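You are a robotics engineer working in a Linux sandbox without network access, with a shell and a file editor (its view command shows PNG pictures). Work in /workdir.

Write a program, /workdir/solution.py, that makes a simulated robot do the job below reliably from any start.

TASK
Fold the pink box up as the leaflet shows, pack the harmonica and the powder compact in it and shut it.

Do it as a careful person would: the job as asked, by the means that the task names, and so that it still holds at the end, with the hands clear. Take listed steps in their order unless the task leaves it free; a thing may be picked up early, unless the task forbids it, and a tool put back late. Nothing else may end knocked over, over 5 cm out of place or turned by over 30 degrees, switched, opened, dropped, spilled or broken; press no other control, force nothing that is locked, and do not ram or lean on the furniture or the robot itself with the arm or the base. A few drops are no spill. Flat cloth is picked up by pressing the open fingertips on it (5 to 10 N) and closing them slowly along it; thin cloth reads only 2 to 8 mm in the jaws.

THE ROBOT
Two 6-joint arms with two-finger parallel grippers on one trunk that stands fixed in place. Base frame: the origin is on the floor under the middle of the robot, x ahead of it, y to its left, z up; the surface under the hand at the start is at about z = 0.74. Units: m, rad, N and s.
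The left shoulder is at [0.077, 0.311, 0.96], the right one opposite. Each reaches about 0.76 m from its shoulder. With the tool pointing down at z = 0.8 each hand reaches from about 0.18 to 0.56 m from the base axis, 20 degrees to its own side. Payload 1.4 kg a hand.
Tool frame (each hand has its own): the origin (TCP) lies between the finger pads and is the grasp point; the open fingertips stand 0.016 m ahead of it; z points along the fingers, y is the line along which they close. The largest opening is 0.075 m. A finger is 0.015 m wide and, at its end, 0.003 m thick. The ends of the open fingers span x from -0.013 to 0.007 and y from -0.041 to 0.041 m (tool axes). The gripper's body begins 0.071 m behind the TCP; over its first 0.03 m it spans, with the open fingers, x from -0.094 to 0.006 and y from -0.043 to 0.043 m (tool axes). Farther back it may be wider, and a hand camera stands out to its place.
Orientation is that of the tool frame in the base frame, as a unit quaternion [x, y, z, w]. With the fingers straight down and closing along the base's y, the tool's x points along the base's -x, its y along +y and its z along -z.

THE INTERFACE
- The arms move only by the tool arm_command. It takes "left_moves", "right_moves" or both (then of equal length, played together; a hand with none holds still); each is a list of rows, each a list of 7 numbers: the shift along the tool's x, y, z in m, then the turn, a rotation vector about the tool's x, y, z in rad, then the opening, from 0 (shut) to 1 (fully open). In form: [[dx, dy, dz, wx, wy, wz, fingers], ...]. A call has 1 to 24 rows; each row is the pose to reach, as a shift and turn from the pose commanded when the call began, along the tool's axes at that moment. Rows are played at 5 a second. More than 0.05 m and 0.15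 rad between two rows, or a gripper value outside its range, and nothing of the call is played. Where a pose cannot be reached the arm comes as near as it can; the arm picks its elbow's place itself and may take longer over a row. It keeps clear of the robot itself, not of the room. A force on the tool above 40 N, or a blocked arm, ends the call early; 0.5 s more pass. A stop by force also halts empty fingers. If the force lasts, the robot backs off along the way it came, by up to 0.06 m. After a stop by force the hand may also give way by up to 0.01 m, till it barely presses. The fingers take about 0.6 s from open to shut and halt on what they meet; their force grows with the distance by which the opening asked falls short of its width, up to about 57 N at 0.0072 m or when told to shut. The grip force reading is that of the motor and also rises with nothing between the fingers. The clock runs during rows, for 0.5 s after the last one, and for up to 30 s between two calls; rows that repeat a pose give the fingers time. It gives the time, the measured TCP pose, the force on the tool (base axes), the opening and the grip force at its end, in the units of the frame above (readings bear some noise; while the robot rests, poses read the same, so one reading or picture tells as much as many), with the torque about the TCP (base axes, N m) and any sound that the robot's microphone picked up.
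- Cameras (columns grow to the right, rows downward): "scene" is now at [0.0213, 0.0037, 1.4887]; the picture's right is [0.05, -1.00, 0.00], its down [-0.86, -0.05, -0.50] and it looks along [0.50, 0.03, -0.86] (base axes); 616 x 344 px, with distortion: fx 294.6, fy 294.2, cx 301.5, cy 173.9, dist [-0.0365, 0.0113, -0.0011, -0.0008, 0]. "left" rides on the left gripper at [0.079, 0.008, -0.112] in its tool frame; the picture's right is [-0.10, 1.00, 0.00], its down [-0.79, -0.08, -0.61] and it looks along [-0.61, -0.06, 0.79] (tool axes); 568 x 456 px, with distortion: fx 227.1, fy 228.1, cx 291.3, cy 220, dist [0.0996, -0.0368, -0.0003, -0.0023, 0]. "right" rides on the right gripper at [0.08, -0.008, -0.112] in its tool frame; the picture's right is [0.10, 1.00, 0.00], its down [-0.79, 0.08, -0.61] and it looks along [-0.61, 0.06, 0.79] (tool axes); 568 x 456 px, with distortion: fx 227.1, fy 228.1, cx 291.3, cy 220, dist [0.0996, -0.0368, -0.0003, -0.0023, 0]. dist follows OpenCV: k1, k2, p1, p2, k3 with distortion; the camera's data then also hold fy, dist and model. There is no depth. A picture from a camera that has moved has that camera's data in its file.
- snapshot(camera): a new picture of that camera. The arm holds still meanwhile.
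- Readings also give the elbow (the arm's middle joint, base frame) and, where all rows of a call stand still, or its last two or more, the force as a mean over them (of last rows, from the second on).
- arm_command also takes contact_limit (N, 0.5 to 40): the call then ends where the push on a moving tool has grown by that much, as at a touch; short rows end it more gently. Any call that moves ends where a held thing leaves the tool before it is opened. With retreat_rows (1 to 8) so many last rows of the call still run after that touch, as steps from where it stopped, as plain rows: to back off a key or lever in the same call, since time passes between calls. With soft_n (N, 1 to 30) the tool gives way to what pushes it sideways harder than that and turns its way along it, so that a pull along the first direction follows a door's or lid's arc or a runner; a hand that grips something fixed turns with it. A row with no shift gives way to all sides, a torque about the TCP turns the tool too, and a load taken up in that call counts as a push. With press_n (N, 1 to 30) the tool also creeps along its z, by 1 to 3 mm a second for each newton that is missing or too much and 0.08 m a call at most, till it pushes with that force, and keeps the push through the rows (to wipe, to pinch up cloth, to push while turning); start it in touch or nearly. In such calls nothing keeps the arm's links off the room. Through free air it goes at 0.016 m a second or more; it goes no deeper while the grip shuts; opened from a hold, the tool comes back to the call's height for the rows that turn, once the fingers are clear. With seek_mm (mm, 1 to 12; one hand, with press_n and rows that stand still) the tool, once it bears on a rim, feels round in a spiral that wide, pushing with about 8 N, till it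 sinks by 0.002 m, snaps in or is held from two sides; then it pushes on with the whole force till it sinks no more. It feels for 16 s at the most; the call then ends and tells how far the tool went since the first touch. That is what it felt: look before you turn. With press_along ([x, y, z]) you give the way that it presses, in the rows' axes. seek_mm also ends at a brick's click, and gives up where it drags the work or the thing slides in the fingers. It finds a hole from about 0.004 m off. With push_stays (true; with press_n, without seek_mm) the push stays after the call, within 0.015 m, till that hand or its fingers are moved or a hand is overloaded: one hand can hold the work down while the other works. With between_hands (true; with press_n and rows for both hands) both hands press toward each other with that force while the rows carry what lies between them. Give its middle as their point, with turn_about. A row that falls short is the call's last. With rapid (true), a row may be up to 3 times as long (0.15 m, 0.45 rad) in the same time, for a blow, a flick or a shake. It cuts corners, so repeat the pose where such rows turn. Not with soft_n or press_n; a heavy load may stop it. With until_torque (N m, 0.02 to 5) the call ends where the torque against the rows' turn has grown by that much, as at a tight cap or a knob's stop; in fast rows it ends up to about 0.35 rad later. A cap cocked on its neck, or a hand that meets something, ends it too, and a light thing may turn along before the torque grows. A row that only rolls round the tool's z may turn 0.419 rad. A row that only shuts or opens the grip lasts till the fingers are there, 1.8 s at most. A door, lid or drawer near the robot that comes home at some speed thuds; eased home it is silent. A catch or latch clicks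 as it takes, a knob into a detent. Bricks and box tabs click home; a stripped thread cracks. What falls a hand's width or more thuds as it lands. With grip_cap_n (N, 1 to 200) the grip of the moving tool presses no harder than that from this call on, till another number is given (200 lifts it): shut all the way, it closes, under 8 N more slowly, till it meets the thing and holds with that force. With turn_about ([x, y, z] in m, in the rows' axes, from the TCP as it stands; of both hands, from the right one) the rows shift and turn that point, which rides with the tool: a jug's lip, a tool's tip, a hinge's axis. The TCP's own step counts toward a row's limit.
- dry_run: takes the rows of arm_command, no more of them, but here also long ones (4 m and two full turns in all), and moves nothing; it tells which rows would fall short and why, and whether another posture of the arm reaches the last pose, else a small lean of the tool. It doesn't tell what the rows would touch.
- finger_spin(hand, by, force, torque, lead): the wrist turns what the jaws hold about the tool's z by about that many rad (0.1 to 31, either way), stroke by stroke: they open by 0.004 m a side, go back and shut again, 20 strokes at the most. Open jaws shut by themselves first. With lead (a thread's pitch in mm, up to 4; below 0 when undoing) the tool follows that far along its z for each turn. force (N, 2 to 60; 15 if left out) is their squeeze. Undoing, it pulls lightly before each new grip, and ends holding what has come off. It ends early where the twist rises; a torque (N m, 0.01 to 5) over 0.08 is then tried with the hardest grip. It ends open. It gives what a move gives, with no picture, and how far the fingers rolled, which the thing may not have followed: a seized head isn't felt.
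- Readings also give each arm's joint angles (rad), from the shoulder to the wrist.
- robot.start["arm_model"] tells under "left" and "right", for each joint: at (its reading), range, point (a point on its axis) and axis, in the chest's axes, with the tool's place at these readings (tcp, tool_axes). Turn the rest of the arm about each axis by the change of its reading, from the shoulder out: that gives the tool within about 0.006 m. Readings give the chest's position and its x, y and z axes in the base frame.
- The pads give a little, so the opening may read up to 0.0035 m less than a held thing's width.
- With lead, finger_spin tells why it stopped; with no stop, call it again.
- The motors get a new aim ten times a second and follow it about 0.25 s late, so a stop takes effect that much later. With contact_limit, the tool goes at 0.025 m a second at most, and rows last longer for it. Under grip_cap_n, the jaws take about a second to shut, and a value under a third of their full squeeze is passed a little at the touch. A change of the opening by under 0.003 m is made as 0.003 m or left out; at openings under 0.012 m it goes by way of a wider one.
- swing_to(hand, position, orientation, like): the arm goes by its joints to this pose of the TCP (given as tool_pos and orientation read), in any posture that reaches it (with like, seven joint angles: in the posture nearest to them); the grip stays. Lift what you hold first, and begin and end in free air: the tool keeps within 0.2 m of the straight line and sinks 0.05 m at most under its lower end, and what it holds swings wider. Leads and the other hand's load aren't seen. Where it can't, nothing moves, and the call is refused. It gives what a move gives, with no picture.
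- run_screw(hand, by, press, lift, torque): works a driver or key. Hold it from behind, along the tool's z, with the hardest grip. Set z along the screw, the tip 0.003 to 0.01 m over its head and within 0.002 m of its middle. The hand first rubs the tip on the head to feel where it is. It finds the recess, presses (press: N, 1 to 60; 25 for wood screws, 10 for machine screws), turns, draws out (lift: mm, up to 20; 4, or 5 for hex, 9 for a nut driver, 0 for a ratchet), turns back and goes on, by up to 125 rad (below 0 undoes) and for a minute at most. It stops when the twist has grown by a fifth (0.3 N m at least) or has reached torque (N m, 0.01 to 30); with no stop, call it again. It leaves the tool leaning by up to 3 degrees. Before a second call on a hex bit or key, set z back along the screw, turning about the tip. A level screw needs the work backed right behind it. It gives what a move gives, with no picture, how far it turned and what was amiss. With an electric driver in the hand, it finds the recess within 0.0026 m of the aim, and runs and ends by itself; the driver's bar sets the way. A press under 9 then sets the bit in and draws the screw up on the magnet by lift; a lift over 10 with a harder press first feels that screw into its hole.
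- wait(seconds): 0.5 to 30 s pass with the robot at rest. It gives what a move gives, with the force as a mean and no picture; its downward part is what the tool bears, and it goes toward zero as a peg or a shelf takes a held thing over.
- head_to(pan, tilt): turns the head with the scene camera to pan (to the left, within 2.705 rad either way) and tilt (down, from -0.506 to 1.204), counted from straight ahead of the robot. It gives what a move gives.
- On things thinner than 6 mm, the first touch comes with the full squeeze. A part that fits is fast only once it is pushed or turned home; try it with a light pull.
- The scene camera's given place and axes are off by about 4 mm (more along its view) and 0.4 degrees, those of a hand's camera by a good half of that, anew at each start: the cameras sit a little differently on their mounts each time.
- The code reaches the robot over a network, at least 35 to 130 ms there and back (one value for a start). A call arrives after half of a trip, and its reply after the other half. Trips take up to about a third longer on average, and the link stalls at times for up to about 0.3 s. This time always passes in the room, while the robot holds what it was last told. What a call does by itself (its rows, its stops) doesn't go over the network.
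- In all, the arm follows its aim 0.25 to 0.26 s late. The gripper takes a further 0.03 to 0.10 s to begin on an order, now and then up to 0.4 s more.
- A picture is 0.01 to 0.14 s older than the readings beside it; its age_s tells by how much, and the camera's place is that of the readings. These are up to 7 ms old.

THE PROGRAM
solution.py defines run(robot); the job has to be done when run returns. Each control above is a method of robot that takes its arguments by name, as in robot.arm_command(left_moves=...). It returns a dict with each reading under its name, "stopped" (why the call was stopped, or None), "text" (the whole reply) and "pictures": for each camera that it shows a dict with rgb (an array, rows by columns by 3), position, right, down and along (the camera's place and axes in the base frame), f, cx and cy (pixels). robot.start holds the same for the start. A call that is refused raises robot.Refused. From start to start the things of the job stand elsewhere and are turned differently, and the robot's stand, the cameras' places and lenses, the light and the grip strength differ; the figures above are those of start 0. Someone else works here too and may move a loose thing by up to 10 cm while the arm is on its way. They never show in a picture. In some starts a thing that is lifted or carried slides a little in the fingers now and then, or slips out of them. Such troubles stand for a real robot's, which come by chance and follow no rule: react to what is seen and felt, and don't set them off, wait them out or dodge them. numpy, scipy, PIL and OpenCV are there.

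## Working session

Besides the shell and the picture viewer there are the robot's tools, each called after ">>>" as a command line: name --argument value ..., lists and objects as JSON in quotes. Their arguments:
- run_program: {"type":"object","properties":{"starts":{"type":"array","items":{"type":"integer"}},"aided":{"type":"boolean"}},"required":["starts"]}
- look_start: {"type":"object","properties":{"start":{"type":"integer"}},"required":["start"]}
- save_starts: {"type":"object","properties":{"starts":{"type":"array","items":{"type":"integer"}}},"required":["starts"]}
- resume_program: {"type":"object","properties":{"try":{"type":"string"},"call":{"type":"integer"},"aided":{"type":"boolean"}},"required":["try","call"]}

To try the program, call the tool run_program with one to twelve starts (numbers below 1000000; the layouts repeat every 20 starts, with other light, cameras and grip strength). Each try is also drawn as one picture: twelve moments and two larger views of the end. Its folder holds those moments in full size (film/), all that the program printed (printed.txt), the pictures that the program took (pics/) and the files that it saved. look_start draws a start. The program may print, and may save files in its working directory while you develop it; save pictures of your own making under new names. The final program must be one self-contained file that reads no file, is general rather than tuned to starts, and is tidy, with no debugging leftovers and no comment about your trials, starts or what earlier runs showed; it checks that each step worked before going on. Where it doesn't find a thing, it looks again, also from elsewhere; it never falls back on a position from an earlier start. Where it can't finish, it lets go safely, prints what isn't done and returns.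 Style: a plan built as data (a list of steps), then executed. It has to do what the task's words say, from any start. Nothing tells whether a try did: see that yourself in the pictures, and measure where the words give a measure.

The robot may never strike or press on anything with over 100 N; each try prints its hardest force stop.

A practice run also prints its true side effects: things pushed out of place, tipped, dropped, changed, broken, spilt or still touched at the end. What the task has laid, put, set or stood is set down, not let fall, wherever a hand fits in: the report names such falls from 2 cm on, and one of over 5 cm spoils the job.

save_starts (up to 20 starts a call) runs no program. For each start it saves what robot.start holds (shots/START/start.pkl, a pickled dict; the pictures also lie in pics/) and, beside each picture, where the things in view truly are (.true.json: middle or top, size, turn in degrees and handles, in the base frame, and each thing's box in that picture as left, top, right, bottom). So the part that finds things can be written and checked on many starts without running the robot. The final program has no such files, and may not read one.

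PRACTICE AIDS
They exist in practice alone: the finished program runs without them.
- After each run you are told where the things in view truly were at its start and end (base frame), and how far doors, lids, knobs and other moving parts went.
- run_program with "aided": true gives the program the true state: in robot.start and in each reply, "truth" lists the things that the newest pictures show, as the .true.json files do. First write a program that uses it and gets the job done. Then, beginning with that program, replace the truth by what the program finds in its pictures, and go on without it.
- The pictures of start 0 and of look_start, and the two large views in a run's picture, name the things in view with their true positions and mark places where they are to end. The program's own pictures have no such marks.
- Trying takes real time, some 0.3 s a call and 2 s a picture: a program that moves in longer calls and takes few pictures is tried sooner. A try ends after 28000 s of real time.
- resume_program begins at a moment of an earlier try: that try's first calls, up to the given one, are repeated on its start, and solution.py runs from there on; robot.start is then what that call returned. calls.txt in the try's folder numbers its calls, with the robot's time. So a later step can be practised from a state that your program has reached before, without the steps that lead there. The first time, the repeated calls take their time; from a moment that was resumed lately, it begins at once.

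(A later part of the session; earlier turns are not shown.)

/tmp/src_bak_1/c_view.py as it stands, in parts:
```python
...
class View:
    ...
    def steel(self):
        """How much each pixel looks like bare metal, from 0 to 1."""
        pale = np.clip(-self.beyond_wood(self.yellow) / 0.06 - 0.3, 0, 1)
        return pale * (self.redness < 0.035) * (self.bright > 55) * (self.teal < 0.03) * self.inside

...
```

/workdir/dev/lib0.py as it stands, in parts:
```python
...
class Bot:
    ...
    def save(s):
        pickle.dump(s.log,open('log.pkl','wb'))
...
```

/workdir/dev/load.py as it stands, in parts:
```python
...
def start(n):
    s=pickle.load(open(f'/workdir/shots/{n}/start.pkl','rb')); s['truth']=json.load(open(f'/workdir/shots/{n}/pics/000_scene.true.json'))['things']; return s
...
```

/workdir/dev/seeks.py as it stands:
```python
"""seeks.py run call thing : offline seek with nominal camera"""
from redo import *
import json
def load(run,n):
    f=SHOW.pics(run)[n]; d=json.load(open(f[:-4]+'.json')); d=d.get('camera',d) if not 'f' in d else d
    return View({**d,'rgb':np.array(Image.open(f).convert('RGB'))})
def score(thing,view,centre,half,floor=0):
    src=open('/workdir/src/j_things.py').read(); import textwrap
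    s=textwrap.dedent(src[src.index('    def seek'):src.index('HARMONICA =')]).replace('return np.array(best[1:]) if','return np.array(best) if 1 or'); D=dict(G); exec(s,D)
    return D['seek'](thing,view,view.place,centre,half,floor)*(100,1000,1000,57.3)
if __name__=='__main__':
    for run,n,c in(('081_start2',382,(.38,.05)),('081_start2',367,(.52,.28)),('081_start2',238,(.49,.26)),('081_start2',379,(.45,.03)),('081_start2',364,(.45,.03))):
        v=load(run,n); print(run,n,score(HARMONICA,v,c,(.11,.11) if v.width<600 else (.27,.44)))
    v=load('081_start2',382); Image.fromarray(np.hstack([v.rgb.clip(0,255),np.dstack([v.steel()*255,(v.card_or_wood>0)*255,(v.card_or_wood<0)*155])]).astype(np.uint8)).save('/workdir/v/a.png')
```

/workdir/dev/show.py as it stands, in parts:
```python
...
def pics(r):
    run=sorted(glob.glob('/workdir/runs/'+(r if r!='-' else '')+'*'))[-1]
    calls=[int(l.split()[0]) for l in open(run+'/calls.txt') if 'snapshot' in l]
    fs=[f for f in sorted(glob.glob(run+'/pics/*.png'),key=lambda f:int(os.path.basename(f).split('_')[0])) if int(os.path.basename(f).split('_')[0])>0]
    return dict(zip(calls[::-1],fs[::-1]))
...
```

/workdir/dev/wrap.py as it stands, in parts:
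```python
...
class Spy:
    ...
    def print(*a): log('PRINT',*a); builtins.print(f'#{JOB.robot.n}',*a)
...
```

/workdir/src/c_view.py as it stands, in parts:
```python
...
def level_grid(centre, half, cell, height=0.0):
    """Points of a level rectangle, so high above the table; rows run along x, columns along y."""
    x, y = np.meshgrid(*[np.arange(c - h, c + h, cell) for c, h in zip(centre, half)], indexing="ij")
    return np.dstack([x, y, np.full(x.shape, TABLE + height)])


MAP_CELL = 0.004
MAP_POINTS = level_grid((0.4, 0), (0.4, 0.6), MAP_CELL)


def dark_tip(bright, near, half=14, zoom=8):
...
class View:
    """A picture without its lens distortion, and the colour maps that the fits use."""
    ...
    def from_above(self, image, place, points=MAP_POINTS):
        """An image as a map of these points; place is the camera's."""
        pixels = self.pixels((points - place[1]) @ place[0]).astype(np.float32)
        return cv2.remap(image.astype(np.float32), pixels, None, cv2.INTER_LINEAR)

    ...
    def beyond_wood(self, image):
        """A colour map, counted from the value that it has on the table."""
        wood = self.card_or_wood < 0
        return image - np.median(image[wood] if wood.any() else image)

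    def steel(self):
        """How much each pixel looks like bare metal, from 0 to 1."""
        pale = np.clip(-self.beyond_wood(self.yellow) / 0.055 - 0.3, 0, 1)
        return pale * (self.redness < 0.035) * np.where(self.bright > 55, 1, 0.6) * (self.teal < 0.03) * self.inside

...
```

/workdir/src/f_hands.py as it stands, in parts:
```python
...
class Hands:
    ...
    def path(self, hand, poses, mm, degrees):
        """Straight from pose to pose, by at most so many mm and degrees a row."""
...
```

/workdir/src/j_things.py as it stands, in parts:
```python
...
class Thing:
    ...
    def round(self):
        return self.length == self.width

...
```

```bash
cd /workdir; cat > dev/sets.py <<'E'
"""all head pictures with known things: items(name, view, {thing: (x,y,yaw)}, stage)"""
import sys; sys.path.insert(0,'/workdir/dev')
from seeks import *
import glob,os
cv2.setNumThreads(1)
def things(L): return {t['name']:np.r_[t['centre'][:2],np.radians(t.get('yaw',0))] for t in L if 'centre' in t}
def shot(n,cam='scene'):
    S=pickle.load(open(f'/workdir/shots/{n}/start.pkl','rb')); return View(S['pictures'][cam]),things(json.load(open(f'/workdir/shots/{n}/pics/000_{cam}.true.json'))['things'])
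def layout(n):
    T={}
    for m in [n%20]+[1000+n%20+20*k for k in range(5)]: T.update(things(json.load(open(f'/workdir/shots/{m}/pics/000_scene.true.json'))['things']))
    return T
def items():
    for n in sorted(map(int,os.listdir('/workdir/shots'))): yield f's{n}',(lambda n=n:shot(n))
    for d in sorted(glob.glob('/workdir/runs/*')):
        run=os.path.basename(d); n=int(run.split('start')[1])
        if int(run[:3]) in(98,99,107,111) or int(run[:3])>111 and os.path.getsize(d+'/calls.txt')>1200 and not os.path.exists(d+'/log.txt'):
            P=SHOW.pics(run); ks=[k for k in sorted(P) if 'scene' in P[k] and 32<=k<40]
            for k in ks[:1]+(ks[-2:] if n in(123,202) else []): yield f'r{n}:{k}',(lambda run=run,k=k,n=n:(load(run,k),layout(n)))
E
cat > /tmp/t4.py <<'E'
import sys; sys.path.insert(0,'/workdir/dev')
from sets import *
R=[]; ims=[]
for name,get in items():
    v,T=get()
    if 'harmonica' not in T: continue
    h=T['harmonica']; a,c=np.mgrid[-.07:.07:.001,-.04:.04:.001]; P=np.dstack([h[0]+np.cos(h[2])*a-np.sin(h[2])*c,h[1]+np.sin(h[2])*a+np.cos(h[2])*c,0*a+.759])
    Y,B,W=[v.from_above(i,v.place,P) for i in(v.yellow,v.bright,v.card_or_wood)]; rgb=v.from_above(v.rgb,v.place,P)
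    if (W<0).mean()<.4: continue
    loc=np.median(Y[W<0]); Ys=gaussian_filter(Y,(15,3)); top=Ys[55:85,25:55].min()
    M=level_grid((.45,.03),(.17,.27),.004); Ym,Wm=[v.from_above(i,v.place,M) for i in(v.yellow,v.card_or_wood)]
    R.append((loc-top,np.median(v.yellow[v.card_or_wood<0])-top,np.median(Ym[Wm<-.9])-top,name,rgb))
R.sort(key=lambda r:r[0]); print(len(R))
for j,t in enumerate(('local','global','table')): print(t,[(round(float(r[j]),3),r[3]) for r in sorted(R,key=lambda r:r[j])[:8]],np.median([r[j] for r in R]).round(3))
Image.fromarray(np.vstack([np.hstack([r[4] for r in R[k:k+12]]) for k in(0,12)]).clip(0,255).astype(np.uint8)).save('/workdir/v/a.png')
E
OMP_NUM_THREADS=1 python /tmp/t4.py
```

```text
166
local [(0.084, 's1036'), (0.089, 's1048'), (0.09, 'r115:32'), (0.093, 's1066'), (0.094, 's1094'), (0.094, 's15'), (0.094, 's16'), (0.095, 'r106:32')] 0.116
global [(0.003, 'r202:36'), (0.019, 'r202:32'), (0.02, 'r202:38'), (0.021, 's1036'), (0.045, 'r123:38'), (0.051, 's1031'), (0.052, 'r123:36'), (0.063, 's1027')] 0.112
table [(0.083, 's1036'), (0.091, 's1008'), (0.091, 's1094'), (0.093, 'r48:32'), (0.093, 's1066'), (0.093, 's16'), (0.093, 'r128:32'), (0.095, 's1048')] 0.116
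```

View /workdir/v/a.png

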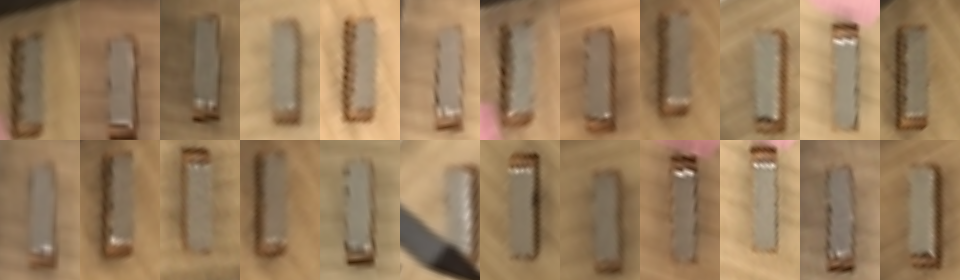

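```bash
cd /workdir; python - <<'E'
def edit(p,*pairs):
    s=open(p).read()
    for a,b in pairs:
        assert s.count(a)==1,a; s=s.replace(a,b)
    open(p,'w').write(s)
edit('src/c_view.py',('''        """A colour map, counted from the value that it has on the table."""
        wood = self.card_or_wood < 0
        return image - np.median(image[wood] if wood.any() else image)
''','''        """A colour map, counted from the value that it has on the bare table top."""
        wood = self.from_above(self.card_or_wood, self.place, TABLE_TOP) < -0.9
        return image - np.median(self.from_above(image, self.place, TABLE_TOP)[wood] if wood.any() else image)
'''),('''MAP_POINTS = level_grid((0.4, 0), (0.4, 0.6), MAP_CELL)
''','''MAP_POINTS = level_grid((0.4, 0), (0.4, 0.6), MAP_CELL)
TABLE_TOP = level_grid((0.45, 0.03), (0.17, 0.27), MAP_CELL)
'''),('/ 0.055 - 0.3','/ 0.06 - 0.3'))
E
cat > /tmp/t5.py <<'E'
import sys; sys.path.insert(0,'/workdir/dev')
from sets import *
R={'scene':[], 'hand':[]}
for n in sorted(map(int,os.listdir('/workdir/shots'))):
  T=layout(n); b=T['pink box']
  for cam in('scene','left','right'):
    v,_=shot(n,cam)
    a,c=np.mgrid[-.07:.07:.004,-.18:.26:.004]; P=np.dstack([b[0]+np.cos(b[2])*a-np.sin(b[2])*c,b[1]+np.sin(b[2])*a+np.cos(b[2])*c,0*a+.742])
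    W=level_grid(((T['harmonica'][0]+T['powder compact'][0])/2,(T['harmonica'][1]+T['powder compact'][1])/2),(.03,.08),.003); row=[]
    for Q,s in((P,1),(W,-1)):
        m=(v.from_above(v.inside,v.place,Q)>.99)&(v.from_above(v.teal,v.place,Q)<-.03)&(v.from_above(v.bright,v.place,Q)>70)
        if m.mean()<.45: row+=[np.nan]*5; continue
        row+=[np.median(v.from_above(i,v.place,Q)[m]) for i in(v.yellow,v.redness,v.teal,v.bright)]+[(v.from_above(v.card_or_wood,v.place,Q)[m]*s>.5).mean()]
    R['scene' if cam=='scene' else 'hand'].append([n]+row)
np.set_printoptions(precision=3)
for k,r in R.items():
    r=np.array(r); print(k,len(r))
    for j,t in enumerate([a+' '+b for a in('card','wood') for b in('yellow','redness','teal','bright','classed')]):
        x=r[:,j+1]; ok=~np.isnan(x); o=np.argsort(x[ok]); print('  ',t,ok.sum(),x[ok][o[:3]],np.median(x[ok]).round(3),x[ok][o[-3:]],'at',r[ok,0][o[[0,-1]]].astype(int))
    print('   card margin',np.sort(r[:,2]-.035-.25*r[:,1].clip(0))[:4])
E
OMP_NUM_THREADS=1 python /tmp/t5.py
```

```text
scene 120
   card yellow 120 [-0.052 -0.041 -0.034] 0.024 [0.079 0.085 0.093] at [1028   10]
   card redness 120 [0.07  0.076 0.085] 0.114 [0.142 0.142 0.154] at [1041 1050]
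   card teal 120 [-0.237 -0.21  -0.206] -0.168 [-0.117 -0.099 -0.098] at [1050 1041]
   card bright 120 [112.204 128.999 130.846] 161.609 [215.564 222.843 224.276] at [1007 1028]
   card classed 120 [0.964 0.966 0.968] 0.999 [1. 1. 1.] at [1005 1099]
   wood yellow 120 [0.172 0.185 0.191] 0.24 [0.281 0.282 0.301] at [1028   10]
   wood redness 120 [-0.047 -0.035 -0.034] -0.017 [0.015 0.022 0.025] at [1025 1050]
   wood teal 120 [-0.16  -0.138 -0.137] -0.093 [-0.065 -0.049 -0.045] at [1050 1025]
   wood bright 120 [119.785 124.668 126.432] 151.924 [209.393 210.444 214.247] at [1007 1041]
   wood classed 120 [0.68  0.735 0.739] 1.0 [1. 1. 1.] at [1076 1099]
   card margin [0.035 0.037 0.042 0.05 ]
hand 240
   card yellow 143 [-0.092 -0.042 -0.037] 0.022 [0.084 0.088 0.095] at [1055   19]
   card redness 143 [0.045 0.051 0.066] 0.115 [0.134 0.136 0.136] at [1091 1000]
   card teal 143 [-0.206 -0.202 -0.2  ] -0.169 [-0.093 -0.079 -0.067] at [1019 1091]
   card bright 143 [ 95.177 106.14  110.215] 162.456 [219.939 230.61  231.64 ] at [1088 1091]
   card classed 143 [0.622 0.76  0.932] 0.993 [1. 1. 1.] at [  14 1051]
   wood yellow 217 [0.048 0.123 0.135] 0.243 [0.287 0.289 0.294] at [1001   10]
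   wood redness 217 [-0.049 -0.041 -0.041] -0.018 [0.043 0.045 0.081] at [1091 1001]
   wood teal 217 [-0.139 -0.136 -0.135] -0.095 [-0.057 -0.056 -0.046] at [1077 1091]
   wood bright 217 [ 98.859 111.313 113.022] 153.305 [215.015 217.041 219.276] at [1088 1091]
   wood classed 217 [0.401 0.464 0.479] 1.0 [1. 1. 1.] at [1001 1099]
   card margin [0.006 0.009 0.026 0.031]
```

```bash
cd /workdir; ls; wc -l src/*.py; ls dev; diff <(cat src/*.py) solution.py
```

```text
dev
pics
runs
shots
solution.py
src
start0
v
   47 src/a_geo.py
   78 src/b_box.py
  182 src/c_view.py
   59 src/d_arm.py
  141 src/e_belief.py
  237 src/f_hands.py
  111 src/g_job.py
  406 src/h_fold.py
  124 src/i_lid.py
  321 src/j_things.py
  106 src/k_plan.py
 1812 total
ang.py
cam.py
clean_099.py
clean_107.py
clean_111.py
clear.py
col.py
detect.py
detect2.py
drop.py
e1.py
e10.py
e11.py
e12.py
e13.py
e14.py
e2.py
e3.py
e4.py
e5.py
e6.py
e7.py
e8.py
e9.py
ed.py
ends.py
feas.py
fit0.py
fitcol.py
kin.py
lg.sh
lib0.py
lib1.py
lib2.py
load.py
mc.py
mc.sh
mk.sh
mock.py
off.py
p.sh
pk.sh
redo.py
seeks.py
sets.py
show.py
wrap.py
x1.py
x2.py
x3.py
x4.py
x5.py
y1.py
y2.py
137d136
< TABLE_TOP = level_grid((0.45, 0.03), (0.17, 0.27), MAP_CELL)
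197,199c196,198
<         """A colour map, counted from the value that it has on the bare table top."""
<         wood = self.from_above(self.card_or_wood, self.place, TABLE_TOP) < -0.9
<         return image - np.median(self.from_above(image, self.place, TABLE_TOP)[wood] if wood.any() else image)
---
>         """A colour map, counted from the value that it has on the table."""
>         wood = self.card_or_wood < 0
>         return image - np.median(image[wood] if wood.any() else image)
203c202
<         pale = np.clip(-self.beyond_wood(self.yellow) / 0.06 - 0.3, 0, 1)
---
>         pale = np.clip(-self.beyond_wood(self.yellow) / 0.055 - 0.3, 0, 1)
```

```bash
cd /workdir; cat src/c_view.py
```

```text
# ---------------------------------------------------------------- pictures

def level_grid(centre, half, cell, height=0.0):
    """Points of a level rectangle, so high above the table; rows run along x, columns along y."""
    x, y = np.meshgrid(*[np.arange(c - h, c + h, cell) for c, h in zip(centre, half)], indexing="ij")
    return np.dstack([x, y, np.full(x.shape, TABLE + height)])


MAP_CELL = 0.004
MAP_POINTS = level_grid((0.4, 0), (0.4, 0.6), MAP_CELL)
TABLE_TOP = level_grid((0.45, 0.03), (0.17, 0.27), MAP_CELL)


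def dark_tip(bright, near, half=14, zoom=8):
    """The pixel of the top of a dark wedge that rises from below to about the pixel `near`, or None."""
    size = 2 * half + 1
    patch = cv2.resize(cv2.getRectSubPix(bright, (size, size), tuple(map(float, near))), None,
                       fx=zoom, fy=zoom, interpolation=cv2.INTER_CUBIC)
    dark, light = np.percentile(patch, 3), np.median(patch[:half * zoom])
    _, labels, stats, _ = cv2.connectedComponentsWithStats((patch < (dark + light) / 2).astype(np.uint8))
    if light < 1.4 * dark or len(stats) < 2:
        return None
    rows, columns = np.nonzero(labels == 1 + stats[1:, cv2.CC_STAT_AREA].argmax())
    top = columns[rows < rows.min() + 1.5 * zoom]
    if rows.min() == 0 or np.ptp(top) > 8 * zoom:
        return None
    return near + (np.array([top.mean() + 0.5, rows.min()]) / zoom - size / 2)


class View:
    """A picture without its lens distortion, and the colour maps that the fits use."""

    def __init__(self, picture):
        self.K = np.array([[picture["f"], 0, picture["cx"]], [0, picture["fy"], picture["cy"]], [0, 0, 1]])
        rgb = np.ascontiguousarray(picture["rgb"])
        self.height, self.width = rgb.shape[:2]
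        maps = cv2.initUndistortRectifyMap(self.K, np.array(picture["dist"], float), None, self.K,
                                           (self.width, self.height), cv2.CV_32FC1)
        self.rgb = cv2.remap(rgb.astype(np.float32), *maps, cv2.INTER_CUBIC)
        self.inside = cv2.erode(cv2.remap(np.ones(rgb.shape[:2], np.uint8), *maps, cv2.INTER_NEAREST),
                                np.ones((5, 5)), borderValue=0)
        r, g, b = gaussian_filter(self.rgb, (0.7, 0.7, 0)).transpose(2, 0, 1)
        self.pink = r + b - 2 * g
        self.yellow = (g - b) / (g + 25)
        self.teal = (g - r) / (g + r + 25)
        self.bright = (r + g + b) / 3
        self.redness = self.pink / (3 * self.bright + 30)
        self.place = (np.array([picture["right"], picture["down"], picture["along"]]).T,
                      np.array(picture["position"]))

    def pixels(self, points):
        """Pixels of points given in camera axes."""
        return points[..., :2] / np.maximum(points[..., 2:], 1e-6) * self.K.diagonal()[:2] + self.K[:2, 2]

    def sample(self, image, pixels):
        return map_coordinates(image, [pixels[..., 1], pixels[..., 0]], order=1, mode="constant")

    def from_above(self, image, place, points=MAP_POINTS):
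        """An image as a map of these points; place is the camera's."""
        pixels = self.pixels((points - place[1]) @ place[0]).astype(np.float32)
        return cv2.remap(image.astype(np.float32), pixels, None, cv2.INTER_LINEAR)

    @cached_property
    def card_or_wood(self):
        """1 where the picture shows pink card, -1 where it shows the table, else 0."""
        card = (self.redness > 0.035 + 0.25 * self.yellow.clip(0)) & (self.yellow < 0.16) & (self.teal < -0.02)
        wood = (self.redness < 0.04) & (self.yellow > 0.16) & (self.yellow < 0.42) & (self.teal < -0.035)
        return (card.astype(np.float32) - wood) * self.inside

    def beyond_wood(self, image):
        """A colour map, counted from the value that it has on the bare table top."""
        wood = self.from_above(self.card_or_wood, self.place, TABLE_TOP) < -0.9
        return image - np.median(self.from_above(image, self.place, TABLE_TOP)[wood] if wood.any() else image)

    def steel(self):
        """How much each pixel looks like bare metal, from 0 to 1."""
        pale = np.clip(-self.beyond_wood(self.yellow) / 0.06 - 0.3, 0, 1)
        return pale * (self.redness < 0.035) * np.where(self.bright > 55, 1, 0.6) * (self.teal < 0.03) * self.inside

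    def enamel(self):
        """How much each pixel looks like green enamel, from 0 to 1."""
        return np.clip(self.beyond_wood(self.teal) / 0.05 - 0.8, 0, 1) * (self.bright > 30) * self.inside

    def paint(self, canvas, corners, value, scale):
        """Fills the outline of a convex body whose corners are given in camera axes (mm)."""
        ahead, behind = corners[corners[:, 2] >= 15], corners[corners[:, 2] < 15]
        if not len(ahead):
            return
        cuts = [a + (b - a) * (15 - a[2]) / (b[2] - a[2]) for a in ahead for b in behind]
        pixels = (self.pixels(np.vstack([ahead, *cuts])) + 0.5) * scale - 0.5
        cv2.fillConvexPoly(canvas, cv2.convexHull(np.round(pixels * 4).astype(np.int32)), value, cv2.LINE_8, 2)

    def draw_box(self, poses, angles, scale=3):
        """Share of each pixel that shows card; poses take each panel into camera axes."""
        canvas = np.zeros((self.height * scale, self.width * scale), np.uint8)
        flat = {"base": True}
        for name in CREASES:
            flat[name] = flat[PANELS[name][0]] and abs(angles[name]) < 4
        shown = [all(flat[name] for name in needs) for _, needs in GAPS]
        for lying in (True, False):
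            for name, (R, t) in poses.items():
                for piece in PANELS[name][3] if flat[name] == lying else ():
                    corners = np.array([(u, v, w) for u, v in piece for w in (0, CARD)])
                    self.paint(canvas, corners @ R.T + t, 255, scale)
            R, t = poses["base"]
            for (gap, _), show in zip(GAPS, shown) if lying else ():
                if show:
                    self.paint(canvas, np.array([(u, v, CARD) for u, v in gap]) @ R.T + t, 0, scale)
        cover = cv2.resize(canvas, (self.width, self.height), interpolation=cv2.INTER_AREA) / np.float32(255)
        return cover, np.array(shown + [True])

    def match_edges(self, poses, angles, reach):
        """Seeks the box's outline within `reach` pixels of where the poses put it.

        Returns the numbers of the edge samples found, their pixels and normals, and how many are in plain view."""
        cover, shown = self.draw_box(poses, angles)
        cover = gaussian_filter(cover, 0.9)
        R, t = (np.array([pose[i] for pose in poses.values()])[EDGE_PANEL] for i in (0, 1))
        points = np.einsum("nij,nj->ni", R, EDGE_POINT) + t
        at = self.pixels(points)
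        along = self.pixels(points + np.einsum("nij,nj->ni", R, EDGE_TANGENT)) - at
        stretch = np.linalg.norm(along, axis=1) + 1e-9
        normal = along[:, ::-1] * (1, -1) / stretch[:, None]
        step = self.sample(cover, at - normal) - self.sample(cover, at + normal)
        normal *= np.where(step < 0, -1, 1)[:, None]
        keep = (points[:, 2] > 30) & shown[EDGE_GAP] & (self.sample(self.inside, at) > 0)
        keep &= np.where(EDGE_GAP >= 0, abs(step) > 0.08, abs(step) > 0.6) & (stretch > 0.15)
        index = np.flatnonzero(keep)
        at, normal, gap = at[index], normal[index], EDGE_GAP[index] >= 0

        def profile(image, half):
            return self.sample(image, at[:, None] + normal[:, None] * np.arange(-half, half + 0.1, 0.5)[:, None])

        unhidden = (abs(profile(self.card_or_wood, 4)[:, [0, -1]]) > 0.5).all(1)
        pattern = profile(cover, 4)
        card = pattern[:, None] > 0.9
        pattern = pattern - pattern.mean(1, keepdims=True)
        size = (pattern ** 2).sum(1, keepdims=True) + 1e-6
        pink, yellow, bright, inside = (np.lib.stride_tricks.sliding_window_view(profile(image, reach + 4), 17, 1)
                                        for image in (self.pink, self.yellow, self.bright, self.inside))
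        gain = np.einsum("nsk,nk->ns", pink, pattern) / size
        likeness = gain * np.sqrt(size / (17 * pink.var(2) + 1e-3))
        on_wood = (yellow[..., -3] - yellow[..., 2] > 0.09) & (bright[..., -3] > 0.4 * bright[..., 2])
        in_card = ((pink > 20) | ~card).all(2)
        good = (likeness > 0.75) & (gain > 25) & (inside.min(2) > 0) & np.where(gap[:, None], in_card, on_wood)
        best = np.where(good, gain, 0).argmax(1)
        rows = np.arange(len(best))
        found = good[rows, best] & (best > 0) & (best < gain.shape[1] - 1)
        best = best.clip(1, gain.shape[1] - 2)
        a, b, c = (gain[rows, best + k] for k in (-1, 0, 1))
        found &= (b >= a) & (b >= c)
        shift = (best + 0.5 * (a - c) / np.minimum(a - 2 * b + c, -1e-6)) / 2 - reach
        return index[found], (at + normal * shift[:, None])[found], normal[found], unhidden.sum()

    def fit(self, model, mean, cov, reaches):
        """Iterated Kalman update of a state; model(state) gives the panel poses in camera axes and the angles.

        Returns the new mean and covariance, the edge samples that agree with it, and how many are in plain view."""
        state, prior, sigma = mean.copy(), np.linalg.inv(cov), np.sqrt(cov.diagonal())
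        info, agree, sought = prior, np.zeros(0, int), 0
        for reach in reaches:
            index, pixels, normal, sought = self.match_edges(*model(state), reach)
            if len(index) < 8:
                break

            def misses(x):
                poses = model(x)[0].values()
                R, t = (np.array([pose[i] for pose in poses])[EDGE_PANEL[index]] for i in (0, 1))
                return ((self.pixels(np.einsum("nij,nj->ni", R, EDGE_POINT[index]) + t) - pixels) * normal).sum(1)

            miss = misses(state)
            slope = np.array([misses(state + 1e-3 * e) - miss for e in np.diag(sigma)]).T / (1e-3 * sigma)
            change = np.zeros(len(state))
            for spread in reach * np.array([0.6, 0.4, 0.25, 0.2, 0.2]):
                weight = 1 / (1 + ((miss + slope @ change) / spread) ** 2) ** 2 / (1 + spread) ** 2
                info = prior + slope.T @ (slope * weight[:, None])
                change = -np.linalg.solve(info, slope.T @ (weight * miss) + prior @ (state - mean))
            state = state + change
            agree = index[abs(miss + slope @ change) < 1.0]
        return state, np.linalg.inv(info), agree, sought
```

```bash
cd /workdir; cat src/j_things.py
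```

```text
# ---------------------------------------------------------------- the things to pack

FINE_CELL = 0.0015


def harmonica_regions(along, across):
    top, ends = (along < 43) & (across < 10), (along > 50) & (along < 68) & (across < 12)
    return 1.0 * top - ends, (along < 68) & (across < 32) & ((along > 50) | (across > 15))


def compact_regions(along, across):
    radius = np.hypot(along, across)
    return (radius > 16) & (radius < 24), (radius > 29) & (radius < 46)


def mean_over(image, region):
    """The mean of an image over a region, for each place of the region within it. Negative cells count against it."""
    return cv2.matchTemplate(image, (region / (region > 0).sum()).astype(np.float32), cv2.TM_CCORR).clip(0)


@dataclass(frozen=True)
class Thing:
    """A thing to pack: its size (mm), how it looks, the hand that takes it, and its berth and heading in the box.

    `mark` maps its top's colour in a view; `regions` gives where that colour is and the ground around it."""
    name: str
    length: float
    width: float
    height: float
    mark: object
    regions: object
    hand: str
    berth: tuple
    heading: np.ndarray

    @property
    def round(self):
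        return self.length == self.width

    def seek(self, view, camera, centre, half, least=0.58):
        """Its (x, y, yaw) within a rectangle, or None if nothing scores `least`; camera is the view's true place."""
        points = level_grid(centre, np.add(half, 0.072), FINE_CELL, self.height / 1000)
        marks = view.from_above(self.mark(view), camera, points)
        ground = view.from_above(abs(view.card_or_wood), camera, points) * (1 - marks)
        x, y = np.mgrid[-47:48, -47:48] * FINE_CELL * 1000

        def match(yaw):
            along, across = np.cos(yaw) * x + np.sin(yaw) * y, np.cos(yaw) * y - np.sin(yaw) * x
            top, around = self.regions(abs(along), abs(across))
            free = np.minimum(mean_over(ground, around & (across > 0)), mean_over(ground, around & (across < 0)))
            scores = gaussian_filter(np.sqrt(mean_over(marks, top)) * free, 1.0)
            i, j = np.unravel_index(scores.argmax(), scores.shape)
            return scores[i, j], *points[i + 47, j + 47, :2], yaw

        best = match(0.0)
        for turns in () if self.round else (np.arange(0.15, np.pi, 0.15), np.arange(-0.12, 0.13, 0.03)):
            best = max(best, *map(match, best[3] + turns))
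        return np.array(best[1:]) if best[0] > least else None


HARMONICA = Thing("harmonica", 102, 27, 19, View.steel, harmonica_regions, "left", (0, 29), U)
COMPACT = Thing("powder compact", 56, 56, 17, View.enamel, compact_regions, "right", (0, -25), V)
THINGS = (HARMONICA, COMPACT)
# How high over the ground the fingertips hold a thing (mm), and how hard (N).
GRIP_HEIGHT, GRIP_FORCE = 4.5, 24
# The height (mm) that large things on the table are taken to have.
CLUTTER_HEIGHT = 80


def locate(job, thing):
    for view in head_views(job):
        place = thing.seek(view, job.viewpoint(), (0.45, 0.03), (0.27, 0.44))
        if place is not None:
            return place
    raise Trouble(f"the {thing.name} is not to be seen")


def map_cells(points):
    """Row and column, in the map of the table, of points in the base frame."""
    return (points[..., :2] - MAP_POINTS[0, 0, :2]) / MAP_CELL


def clutter_map(job):
    """The cells in which the last picture shows something else than table or card."""
    view = job.sight[1]
    other = view.from_above(view.card_or_wood == 0, job.viewpoint()) > 0.5
    return cv2.morphologyEx(other.astype(np.uint8), cv2.MORPH_OPEN, np.ones((4, 4)))


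def card_edges(job):
    """Points on the edges of the box as it is folded now, in box axes."""
    poses = panel_poses(job.belief.angles()).values()
    R, t = (np.array([pose[i] for pose in poses])[EDGE_PANEL] for i in (0, 1))
    return np.einsum("nij,nj->ni", R, EDGE_POINT) + t


def height_map(job):
    """How high (mm) a hand had better stay over each cell, for the box and the large things in the last picture."""
    large = cv2.morphologyEx(clutter_map(job), cv2.MORPH_OPEN, np.ones((17, 17)))
    heights, edges, (B, centre) = large * float(CLUTTER_HEIGHT), card_edges(job), job.belief.box()
    cells = np.clip(np.round(map_cells(centre + edges @ B.T / 1000)), 0, np.subtract(heights.shape, 1))
    np.maximum.at(heights, tuple(cells.astype(int).T), edges[:, 2])
    return 8 + grey_dilation(heights, structure=-12 * np.maximum(np.hypot(*np.mgrid[-6:7, -6:7]) - 1, 0))


def hand_outline(gap):
    """Points on the underside of the fingers, of the gripper's body and of the camera, in tool axes."""
    fingers = [(x, side * (gap / 2 + FINGER + 0.36 * (TIP - z) * (x > 0)), z) for side in (-1, 1)
               for z, back in ((0, -20), (-15, -35), (-30, -55), (-36, -75), (-42, -94)) for x in (6, back)]
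    body = [(x, y, -55) for x in (6, -44, -94) for y in (-43, 0, 43)]
    return np.array(fingers + body + [(x, y, -100) for x in (62, 100) for y in (-21, 21)])


@dataclass(frozen=True)
class Grasp:
    """A way to hold a thing that lies at (x, y, yaw): the fingers lean by `pitch` to the heading, by `roll` to its left."""
    thing: Thing
    place: np.ndarray
    heading: np.ndarray
    pitch: float
    roll: float = 0

    def axes(self, heading):
        return turn(heading, np.radians(self.roll)) @ frame(leaning(heading, self.pitch), np.cross(UP, heading))

    def pose(self, job, spare=0.0):
        """The jaws about the thing, so many mm wider than it."""
        along = turn(UP, self.place[2])[:, 0]
        axes = self.axes(self.heading if self.thing.round else along * np.sign(along @ self.heading))
        gap = min(self.thing.width + spare, WIDE)
        height = GRIP_HEIGHT + gap / 2 * abs(axes[2, 1])
        return job.on_table(np.r_[self.place[:2], TABLE + height / 1000], axes, gap=gap, point=(-2, 0, TIP))

    def crowding(self, job, heights):
        """How deep (mm) the hand dips into a map of heights, with a little more for its lean."""
        pose, (B, centre) = self.pose(job, 32), job.belief.box()
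        points = pose.at + (hand_outline(pose.gap) - pose.point) @ pose.axes.T
        dips = map_coordinates(heights, map_cells(centre + points @ B.T / 1000).T, order=1) - points[:, 2]
        return max(dips.max(), 0) + 0.05 * self.pitch + 0.2 * abs(self.roll)


def best_grasp(job, thing, place, heights, pitches=(8, 16, 24)):
    """The grasp that the arm reaches and that keeps the hand off what stands around."""
    yaws = np.radians(range(0, 360, 20)) if thing.round else place[2] + np.array([0, np.pi])
    grasps = [Grasp(thing, place, turn(UP, yaw)[:, 0], pitch, roll) for yaw in yaws for pitch in pitches
              for roll in ((0,) if thing.round else range(-21, 22, 7))]
    costs, best, least = [grasp.crowding(job, heights) for grasp in grasps], None, np.inf
    for i in np.argsort(costs):
        if costs[i] < least:
            pose = grasps[i].pose(job)
            cost = costs[i] + 3 * job.hands.strain(thing.hand, pose) + job.hands.strain(thing.hand, pose.shifted(130 * UP)) / 3
            best, least = (grasps[i], cost) if cost < least else (best, least)
    return best


def holds(job, thing):
    return abs(job.hands.gap(thing.hand) - thing.width) < 10


def check_held(job, thing):
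    if not holds(job, thing):
        raise Trouble(f"the {thing.name} is not in the jaws")


def look_closely(job, grasp):
    """Where a hand that hovers over a grasp sees the thing: plainly and anywhere near, or partly hidden and in place."""
    thing = grasp.thing
    view, camera = job.snap(thing.hand), job.viewpoint()
    place = thing.seek(view, camera, grasp.place[:2], (0.11, 0.11))
    return thing.seek(view, camera, grasp.place[:2], (0.025, 0.025), 0.4) if place is None else place


def take(job, thing, place, heights):
    """Looks at a thing from close by, till it is right under the hand, and grips it."""
    hands, hand, grasp = job.hands, thing.hand, best_grasp(job, thing, place, heights)
    for _ in range(4):
        above = hands.raised(hand, grasp.pose(job, 50), 125)
        hands.travel(hand, above)
        hands.move(hand, hands.raised(hand, grasp.pose(job, 50), 65), mm=14, rest=2)
        place = look_closely(job, grasp)
        if place is None:
            raise Trouble(f"the {thing.name} is not where it was")
        if np.linalg.norm(place[:2] - grasp.place[:2]) < 0.02 and abs(np.sin(place[2] - grasp.place[2])) < 0.3:
            break
        hands.move(hand, above)
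        grasp = best_grasp(job, thing, place, heights)
    else:
        raise Trouble(f"the {thing.name} does not stay put")
    grasp = replace(grasp, place=place)
    around, grip = grasp.pose(job, 32), grasp.pose(job).but(gap=0)
    hands.move(hand, around.shifted(24 * UP), mm=14)
    hands.learn_trim(hand)
    hands.move(hand, around, mm=6)
    hands.move(hand, grip.but(gap=thing.width + 4), grip, rest=3, grip_cap_n=GRIP_FORCE)
    check_held(job, thing)
    job.taken = job.unsettled = grasp


def carry(job, pose):
    """Lifts what was taken clear of the box and the clutter, and brings it over a pose."""
    hands, thing = job.hands, job.taken.thing
    here, height = hands.pose(thing.hand, pose.point).but(gap=0), 30 + max(card_edges(job)[:, 2].max(), CLUTTER_HEIGHT)
    hands.move(thing.hand, *[hands.raised(thing.hand, here, share * (height - here.at[2])) for share in (0.2, 1)], mm=14)
    check_held(job, thing)
    hands.travel(thing.hand, hands.raised(thing.hand, pose.but(gap=0), height))
    check_held(job, thing)


def set_down(job, pose):
    """Lowers what was taken till it lies, lets go of it and takes the hand up."""
    hands, thing, pose = job.hands, job.taken.thing, pose.but(gap=0)
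    hand, free = thing.hand, pose.but(gap=thing.width + 14)
    hands.move(hand, pose.shifted(16 * UP), mm=14)
    hands.learn_trim(hand)
    check_held(job, thing)
    hands.move(hand, pose.but(push=-1.5 * UP), mm=4, rest=1)
    hands.move(hand, free.but(gap=thing.width), free, rest=2, grip_cap_n=200)
    job.taken = job.unsettled = None
    hands.move(hand, free.shifted(30 * UP), hands.raised(hand, free, 110), mm=14)


def put_back(job):
    """Lays a thing that is still in the jaws where it was taken."""
    if job.taken and holds(job, job.taken.thing):
        carry(job, job.taken.pose(job))
        set_down(job, job.taken.pose(job))
    job.taken = None


def is_packed(job, thing, place):
    """Whether a thing lies within the box, out of the way of the wings and the flap."""
    B, centre = job.belief.box()
    half = (thing.length - thing.width) / 2 * B.T @ turn(UP, place[2])[:, 0]
    extent = abs(B.T @ (np.r_[place[:2], TABLE] - centre) * 1000 - 2 * V) + abs(half) + thing.width / 2
    return extent[0] < 72 and extent[1] < 64


def pack(job, thing):
    """Lays a thing in its berth. One that has slipped into the box is taken up again and set down."""
    place, slipped, job.unsettled = locate(job, thing), job.unsettled, None
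    if is_packed(job, thing, place) and not slipped:
        return
    job.check("scene")
    take(job, thing, place, height_map(job))
    berth = Pose((*thing.berth, CARD + GRIP_HEIGHT), replace(job.taken, roll=0).axes(thing.heading), 0, (-2, 0, TIP))
    carry(job, berth)
    job.hands.move(thing.hand, berth.shifted(88 * UP))
    job.check(thing.hand)
    set_down(job, berth)
    job.hands.park(thing.hand)
    job.check("scene")
    if not is_packed(job, thing, locate(job, thing)):
        raise Trouble(f"the {thing.name} does not lie in the box")


# ---------------------------------------------------------------- room to work

def clearance(taken):
    """The distance in mm from each cell of a map to the nearest taken one."""
    return cv2.distanceTransform((taken == 0).astype(np.uint8), cv2.DIST_L2, 5) * MAP_CELL * 1000


def middle_of_table(job):
    """The y halfway between whatever stands to the left and to the right of the box."""
    x, y = MAP_POINTS[:, 0, 0], MAP_POINTS[0, :, 1]
    blocked = median_filter(clutter_map(job)[(x > 0.48) & (x < 0.62)].mean(0), 25) > 0.55
    centre = job.belief.mean[1]
    return (y[blocked & (y > centre)].min(initial=0.5) + y[blocked & (y < centre)].max(initial=-0.5)) / 2


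def swept_map(job, goal):
    """The cells that the box covers at a goal, and those that it crosses on its way there."""
    start, covers = job.belief.mean[PART["box"]], []
    for share in np.linspace(0, 1, 9):
        x, y, yaw = start + share * np.r_[goal[:2] - start[:2], way_to(job, goal)[1]]
        covers.append(np.zeros(MAP_POINTS.shape[:2], np.uint8))
        for name, (R, t) in panel_poses(job.belief.angles()).items():
            corners = (np.pad(PANELS[name][3][0], ((0, 0), (0, 1))) @ R.T + t) @ turn(UP, yaw).T / 1000 + (x, y, 0)
            cv2.fillConvexPoly(covers[-1], np.round(map_cells(corners)[:, ::-1]).astype(np.int32), 1)
    return covers[-1] | (np.max(covers, 0) & (clearance(covers[0]) > 6))


def free_spot(job, thing, place, goal):
    """Where to put a thing that is in the way of the box's move to a goal; None if it may stay."""
    def room(distances, spots):
        half = (thing.length - thing.width) / 2000 * np.stack([np.cos(spots[:, 2]), np.sin(spots[:, 2])], 1)
        return np.min([map_coordinates(distances, map_cells(spots[:, :2] + k * half).T, order=1)
                       for k in (-1, 0, 1)], 0) - thing.width / 2

    from_box = clearance(swept_map(job, goal))
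    if room(from_box, place[None])[0] > 18:
        return None
    clutter = clutter_map(job) & (np.linalg.norm(MAP_POINTS[..., :2] - place[:2], axis=2) > thing.length / 2000 + 0.02)
    spots = np.array([(*point[:2], yaw) for point in level_grid(place[:2], (0.16, 0.16), 0.008).reshape(-1, 3)
                      for yaw in np.radians([0, 45, 90, 135])])
    reach = np.linalg.norm(spots[:, :2] - job.belief.arms[thing.hand].points[0][:2], axis=1)
    lack = np.maximum(28 - room(from_box, spots), 0) + 0.6 * np.maximum(45 - room(clearance(clutter), spots), 0)
    cost = lack + 400 * np.maximum(reach - 0.55, 0) + 50 * np.linalg.norm(spots[:, :2] - place[:2], axis=1)
    return spots[np.argmin(cost + 1000 * (spots[:, 0] < 0.45))]


def make_room(job, place, drift):
    """Chooses the box's next work place and sets aside what is in its way.

    The place is (x, y, yaw in degrees), and drifts so much for each m that the table's middle lies to the left."""
    next(head_views(job))
    goal = (place + np.clip(middle_of_table(job), -0.07, 0.14) * np.array(drift)) * (1, 1, np.pi / 180)
    for thing in THINGS:
        for _ in range(3):
            place = locate(job, thing)
            spot = free_spot(job, thing, place, goal)
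            if spot is None:
                break
            heights = height_map(job)
            take(job, thing, place, heights)
            pose = best_grasp(job, thing, spot, heights, [job.taken.pitch]).pose(job)
            carry(job, pose)
            set_down(job, pose)
    job.work_place = goal
```

```bash
cd /workdir; cat dev/sets.py dev/detect2.py dev/seeks.py; cat /tmp/rep2.py; cat dev/ends.py
```

```text
"""all head pictures with known things: items(name, view, {thing: (x,y,yaw)}, stage)"""
import sys; sys.path.insert(0,'/workdir/dev')
from seeks import *
import glob,os
cv2.setNumThreads(1)
def things(L): return {t['name']:np.r_[t['centre'][:2],np.radians(t.get('yaw',0))] for t in L if 'centre' in t}
def shot(n,cam='scene'):
    S=pickle.load(open(f'/workdir/shots/{n}/start.pkl','rb')); return View(S['pictures'][cam]),things(json.load(open(f'/workdir/shots/{n}/pics/000_{cam}.true.json'))['things'])
def layout(n):
    T={}
    for m in [n%20]+[1000+n%20+20*k for k in range(5)]: T.update(things(json.load(open(f'/workdir/shots/{m}/pics/000_scene.true.json'))['things']))
    return T
def items():
    for n in sorted(map(int,os.listdir('/workdir/shots'))): yield f's{n}',(lambda n=n:shot(n))
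    for d in sorted(glob.glob('/workdir/runs/*')):
        run=os.path.basename(d); n=int(run.split('start')[1])
        if int(run[:3]) in(98,99,107,111) or int(run[:3])>111 and os.path.getsize(d+'/calls.txt')>1200 and not os.path.exists(d+'/log.txt'):
            P=SHOW.pics(run); ks=[k for k in sorted(P) if 'scene' in P[k] and 32<=k<40]
            for k in ks[:1]+(ks[-2:] if n in(123,202) else []): yield f'r{n}:{k}',(lambda run=run,k=k,n=n:(load(run,k),layout(n)))
"""true score, and best score with the true thing blanked out, of the real seek"""
import sys; sys.path.insert(0,'/workdir/dev')
from seeks import *
import glob,re,os,dataclasses
cv2.setNumThreads(1)
DS=pickle.load(open('/tmp/ds.pkl','rb'))
def both(thing,v,p,centre,half):
    t=score(thing,v,p,(.03,.03))[0]
    px=v.pixels((np.array([*p,.755])-v.place[1])@v.place[0]); r=v.K[0,0]*(thing.length/2000+.012)/np.linalg.norm(np.array([*p,.755])-v.place[1])
    yy,xx=np.mgrid[:v.height,:v.width]; keep=np.hypot(xx-px[0],yy-px[1])>r*1.2
    f=score(dataclasses.replace(thing,mark=lambda v:thing.mark(v)*keep),v,centre,half); return t,f[0],np.round(f[1:3])
R=[]; part=int(sys.argv[1])
for run,k,i,h,c in DS[part::2]:
    v=load(run,k)
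    for thing,p in((HARMONICA,h),(COMPACT,c)):
        if p is not None: R.append(('scene',thing.name,run,k,i,*both(thing,v,p,(.45,.03),(.27,.44))))
for run in sorted({d[0] for d in DS})[part::2]:
    d='/workdir/runs/'+run
    if not os.path.exists(d+'/looks.pkl') or int(run[:3])<90: continue
    L=pickle.load(open(d+'/looks.pkl','rb')); seen={l['n'] for l in L}
    for k,f in SHOW.pics(run).items():
        if 'scene' in f or k in seen or k<33: continue
        thing=HARMONICA if 'left' in f else COMPACT
        T=[t['centre'][:2] for l in L if k-8<l['n']<k for t in l['truth'] if t['name']==thing.name]
        if T: R.append(('hand',thing.name,run,k,0,*both(thing,load(run,k),T[-1],T[-1],(.11,.11))))
pickle.dump(R,open(f'/tmp/R{part}.pkl','wb'))
"""seeks.py run call thing : offline seek with nominal camera"""
from redo import *
import json
def load(run,n):
    f=SHOW.pics(run)[n]; d=json.load(open(f[:-4]+'.json')); d=d.get('camera',d) if not 'f' in d else d
    return View({**d,'rgb':np.array(Image.open(f).convert('RGB'))})
def score(thing,view,centre,half,floor=0):
    src=open('/workdir/src/j_things.py').read(); import textwrap
    s=textwrap.dedent(src[src.index('    def seek'):src.index('HARMONICA =')]).replace('return np.array(best[1:]) if','return np.array(best) if 1 or'); D=dict(G); exec(s,D)
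    return D['seek'](thing,view,view.place,centre,half,floor)*(100,1000,1000,57.3)
if __name__=='__main__':
    for run,n,c in(('081_start2',382,(.38,.05)),('081_start2',367,(.52,.28)),('081_start2',238,(.49,.26)),('081_start2',379,(.45,.03)),('081_start2',364,(.45,.03))):
        v=load(run,n); print(run,n,score(HARMONICA,v,c,(.11,.11) if v.width<600 else (.27,.44)))
    v=load('081_start2',382); Image.fromarray(np.hstack([v.rgb.clip(0,255),np.dstack([v.steel()*255,(v.card_or_wood>0)*255,(v.card_or_wood<0)*155])]).astype(np.uint8)).save('/workdir/v/a.png')
import pickle,numpy as np
R=sum((pickle.load(open(f'/tmp/R{i}.pkl','rb')) for i in(0,1)),[])
for key in sorted({r[:2] for r in R}):
    S=[r for r in R if r[:2]==key]; n=lambda r:r[2][:3]+'_'+r[2][9:]+f':{r[3]}/{r[4]}'
    print(key,len(S),'\n true',*[f'{r[5]:.0f} {n(r)},' for r in sorted(S,key=lambda r:r[5])[:10]],'med',round(np.median([r[5] for r in S])),'\n false',*[f'{r[6]:.0f} {n(r)} {r[7]},' for r in sorted(S,key=lambda r:-r[6])[:4]])
"""ends.py RUNPREFIX : the last head picture before the lid is shut, and the last of all, for each start"""
import sys,glob,os; sys.path.insert(0,'/workdir/dev')
from PIL import Image,ImageDraw
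import show,json,numpy as np
runs=sorted(glob.glob(f'/workdir/runs/{sys.argv[1]}*')); c=min(6,len(runs)); W=Image.new('RGB',(200*c,300*((len(runs)+c-1)//c)))
for i,d in enumerate(runs):
    P=show.pics(os.path.basename(d)); S=[f for k,f in sorted(P.items()) if 'scene' in f]
    ks=sorted(P); last=max(k for k in ks if 'scene' not in P[k]); before=[P[k] for k in ks if k<last and 'scene' in P[k]][-1]
    for j,f in enumerate((before,S[-1])):
        im=Image.open(f).convert('RGB').crop((230,110,420,252)).resize((200,150),Image.LANCZOS); ImageDraw.Draw(im).text((2,2),d.split('start')[1],fill=(255,255,0)); W.paste(im,(200*(i%c),300*(i//c)+150*j))
W.save('/workdir/v/a.png')
```

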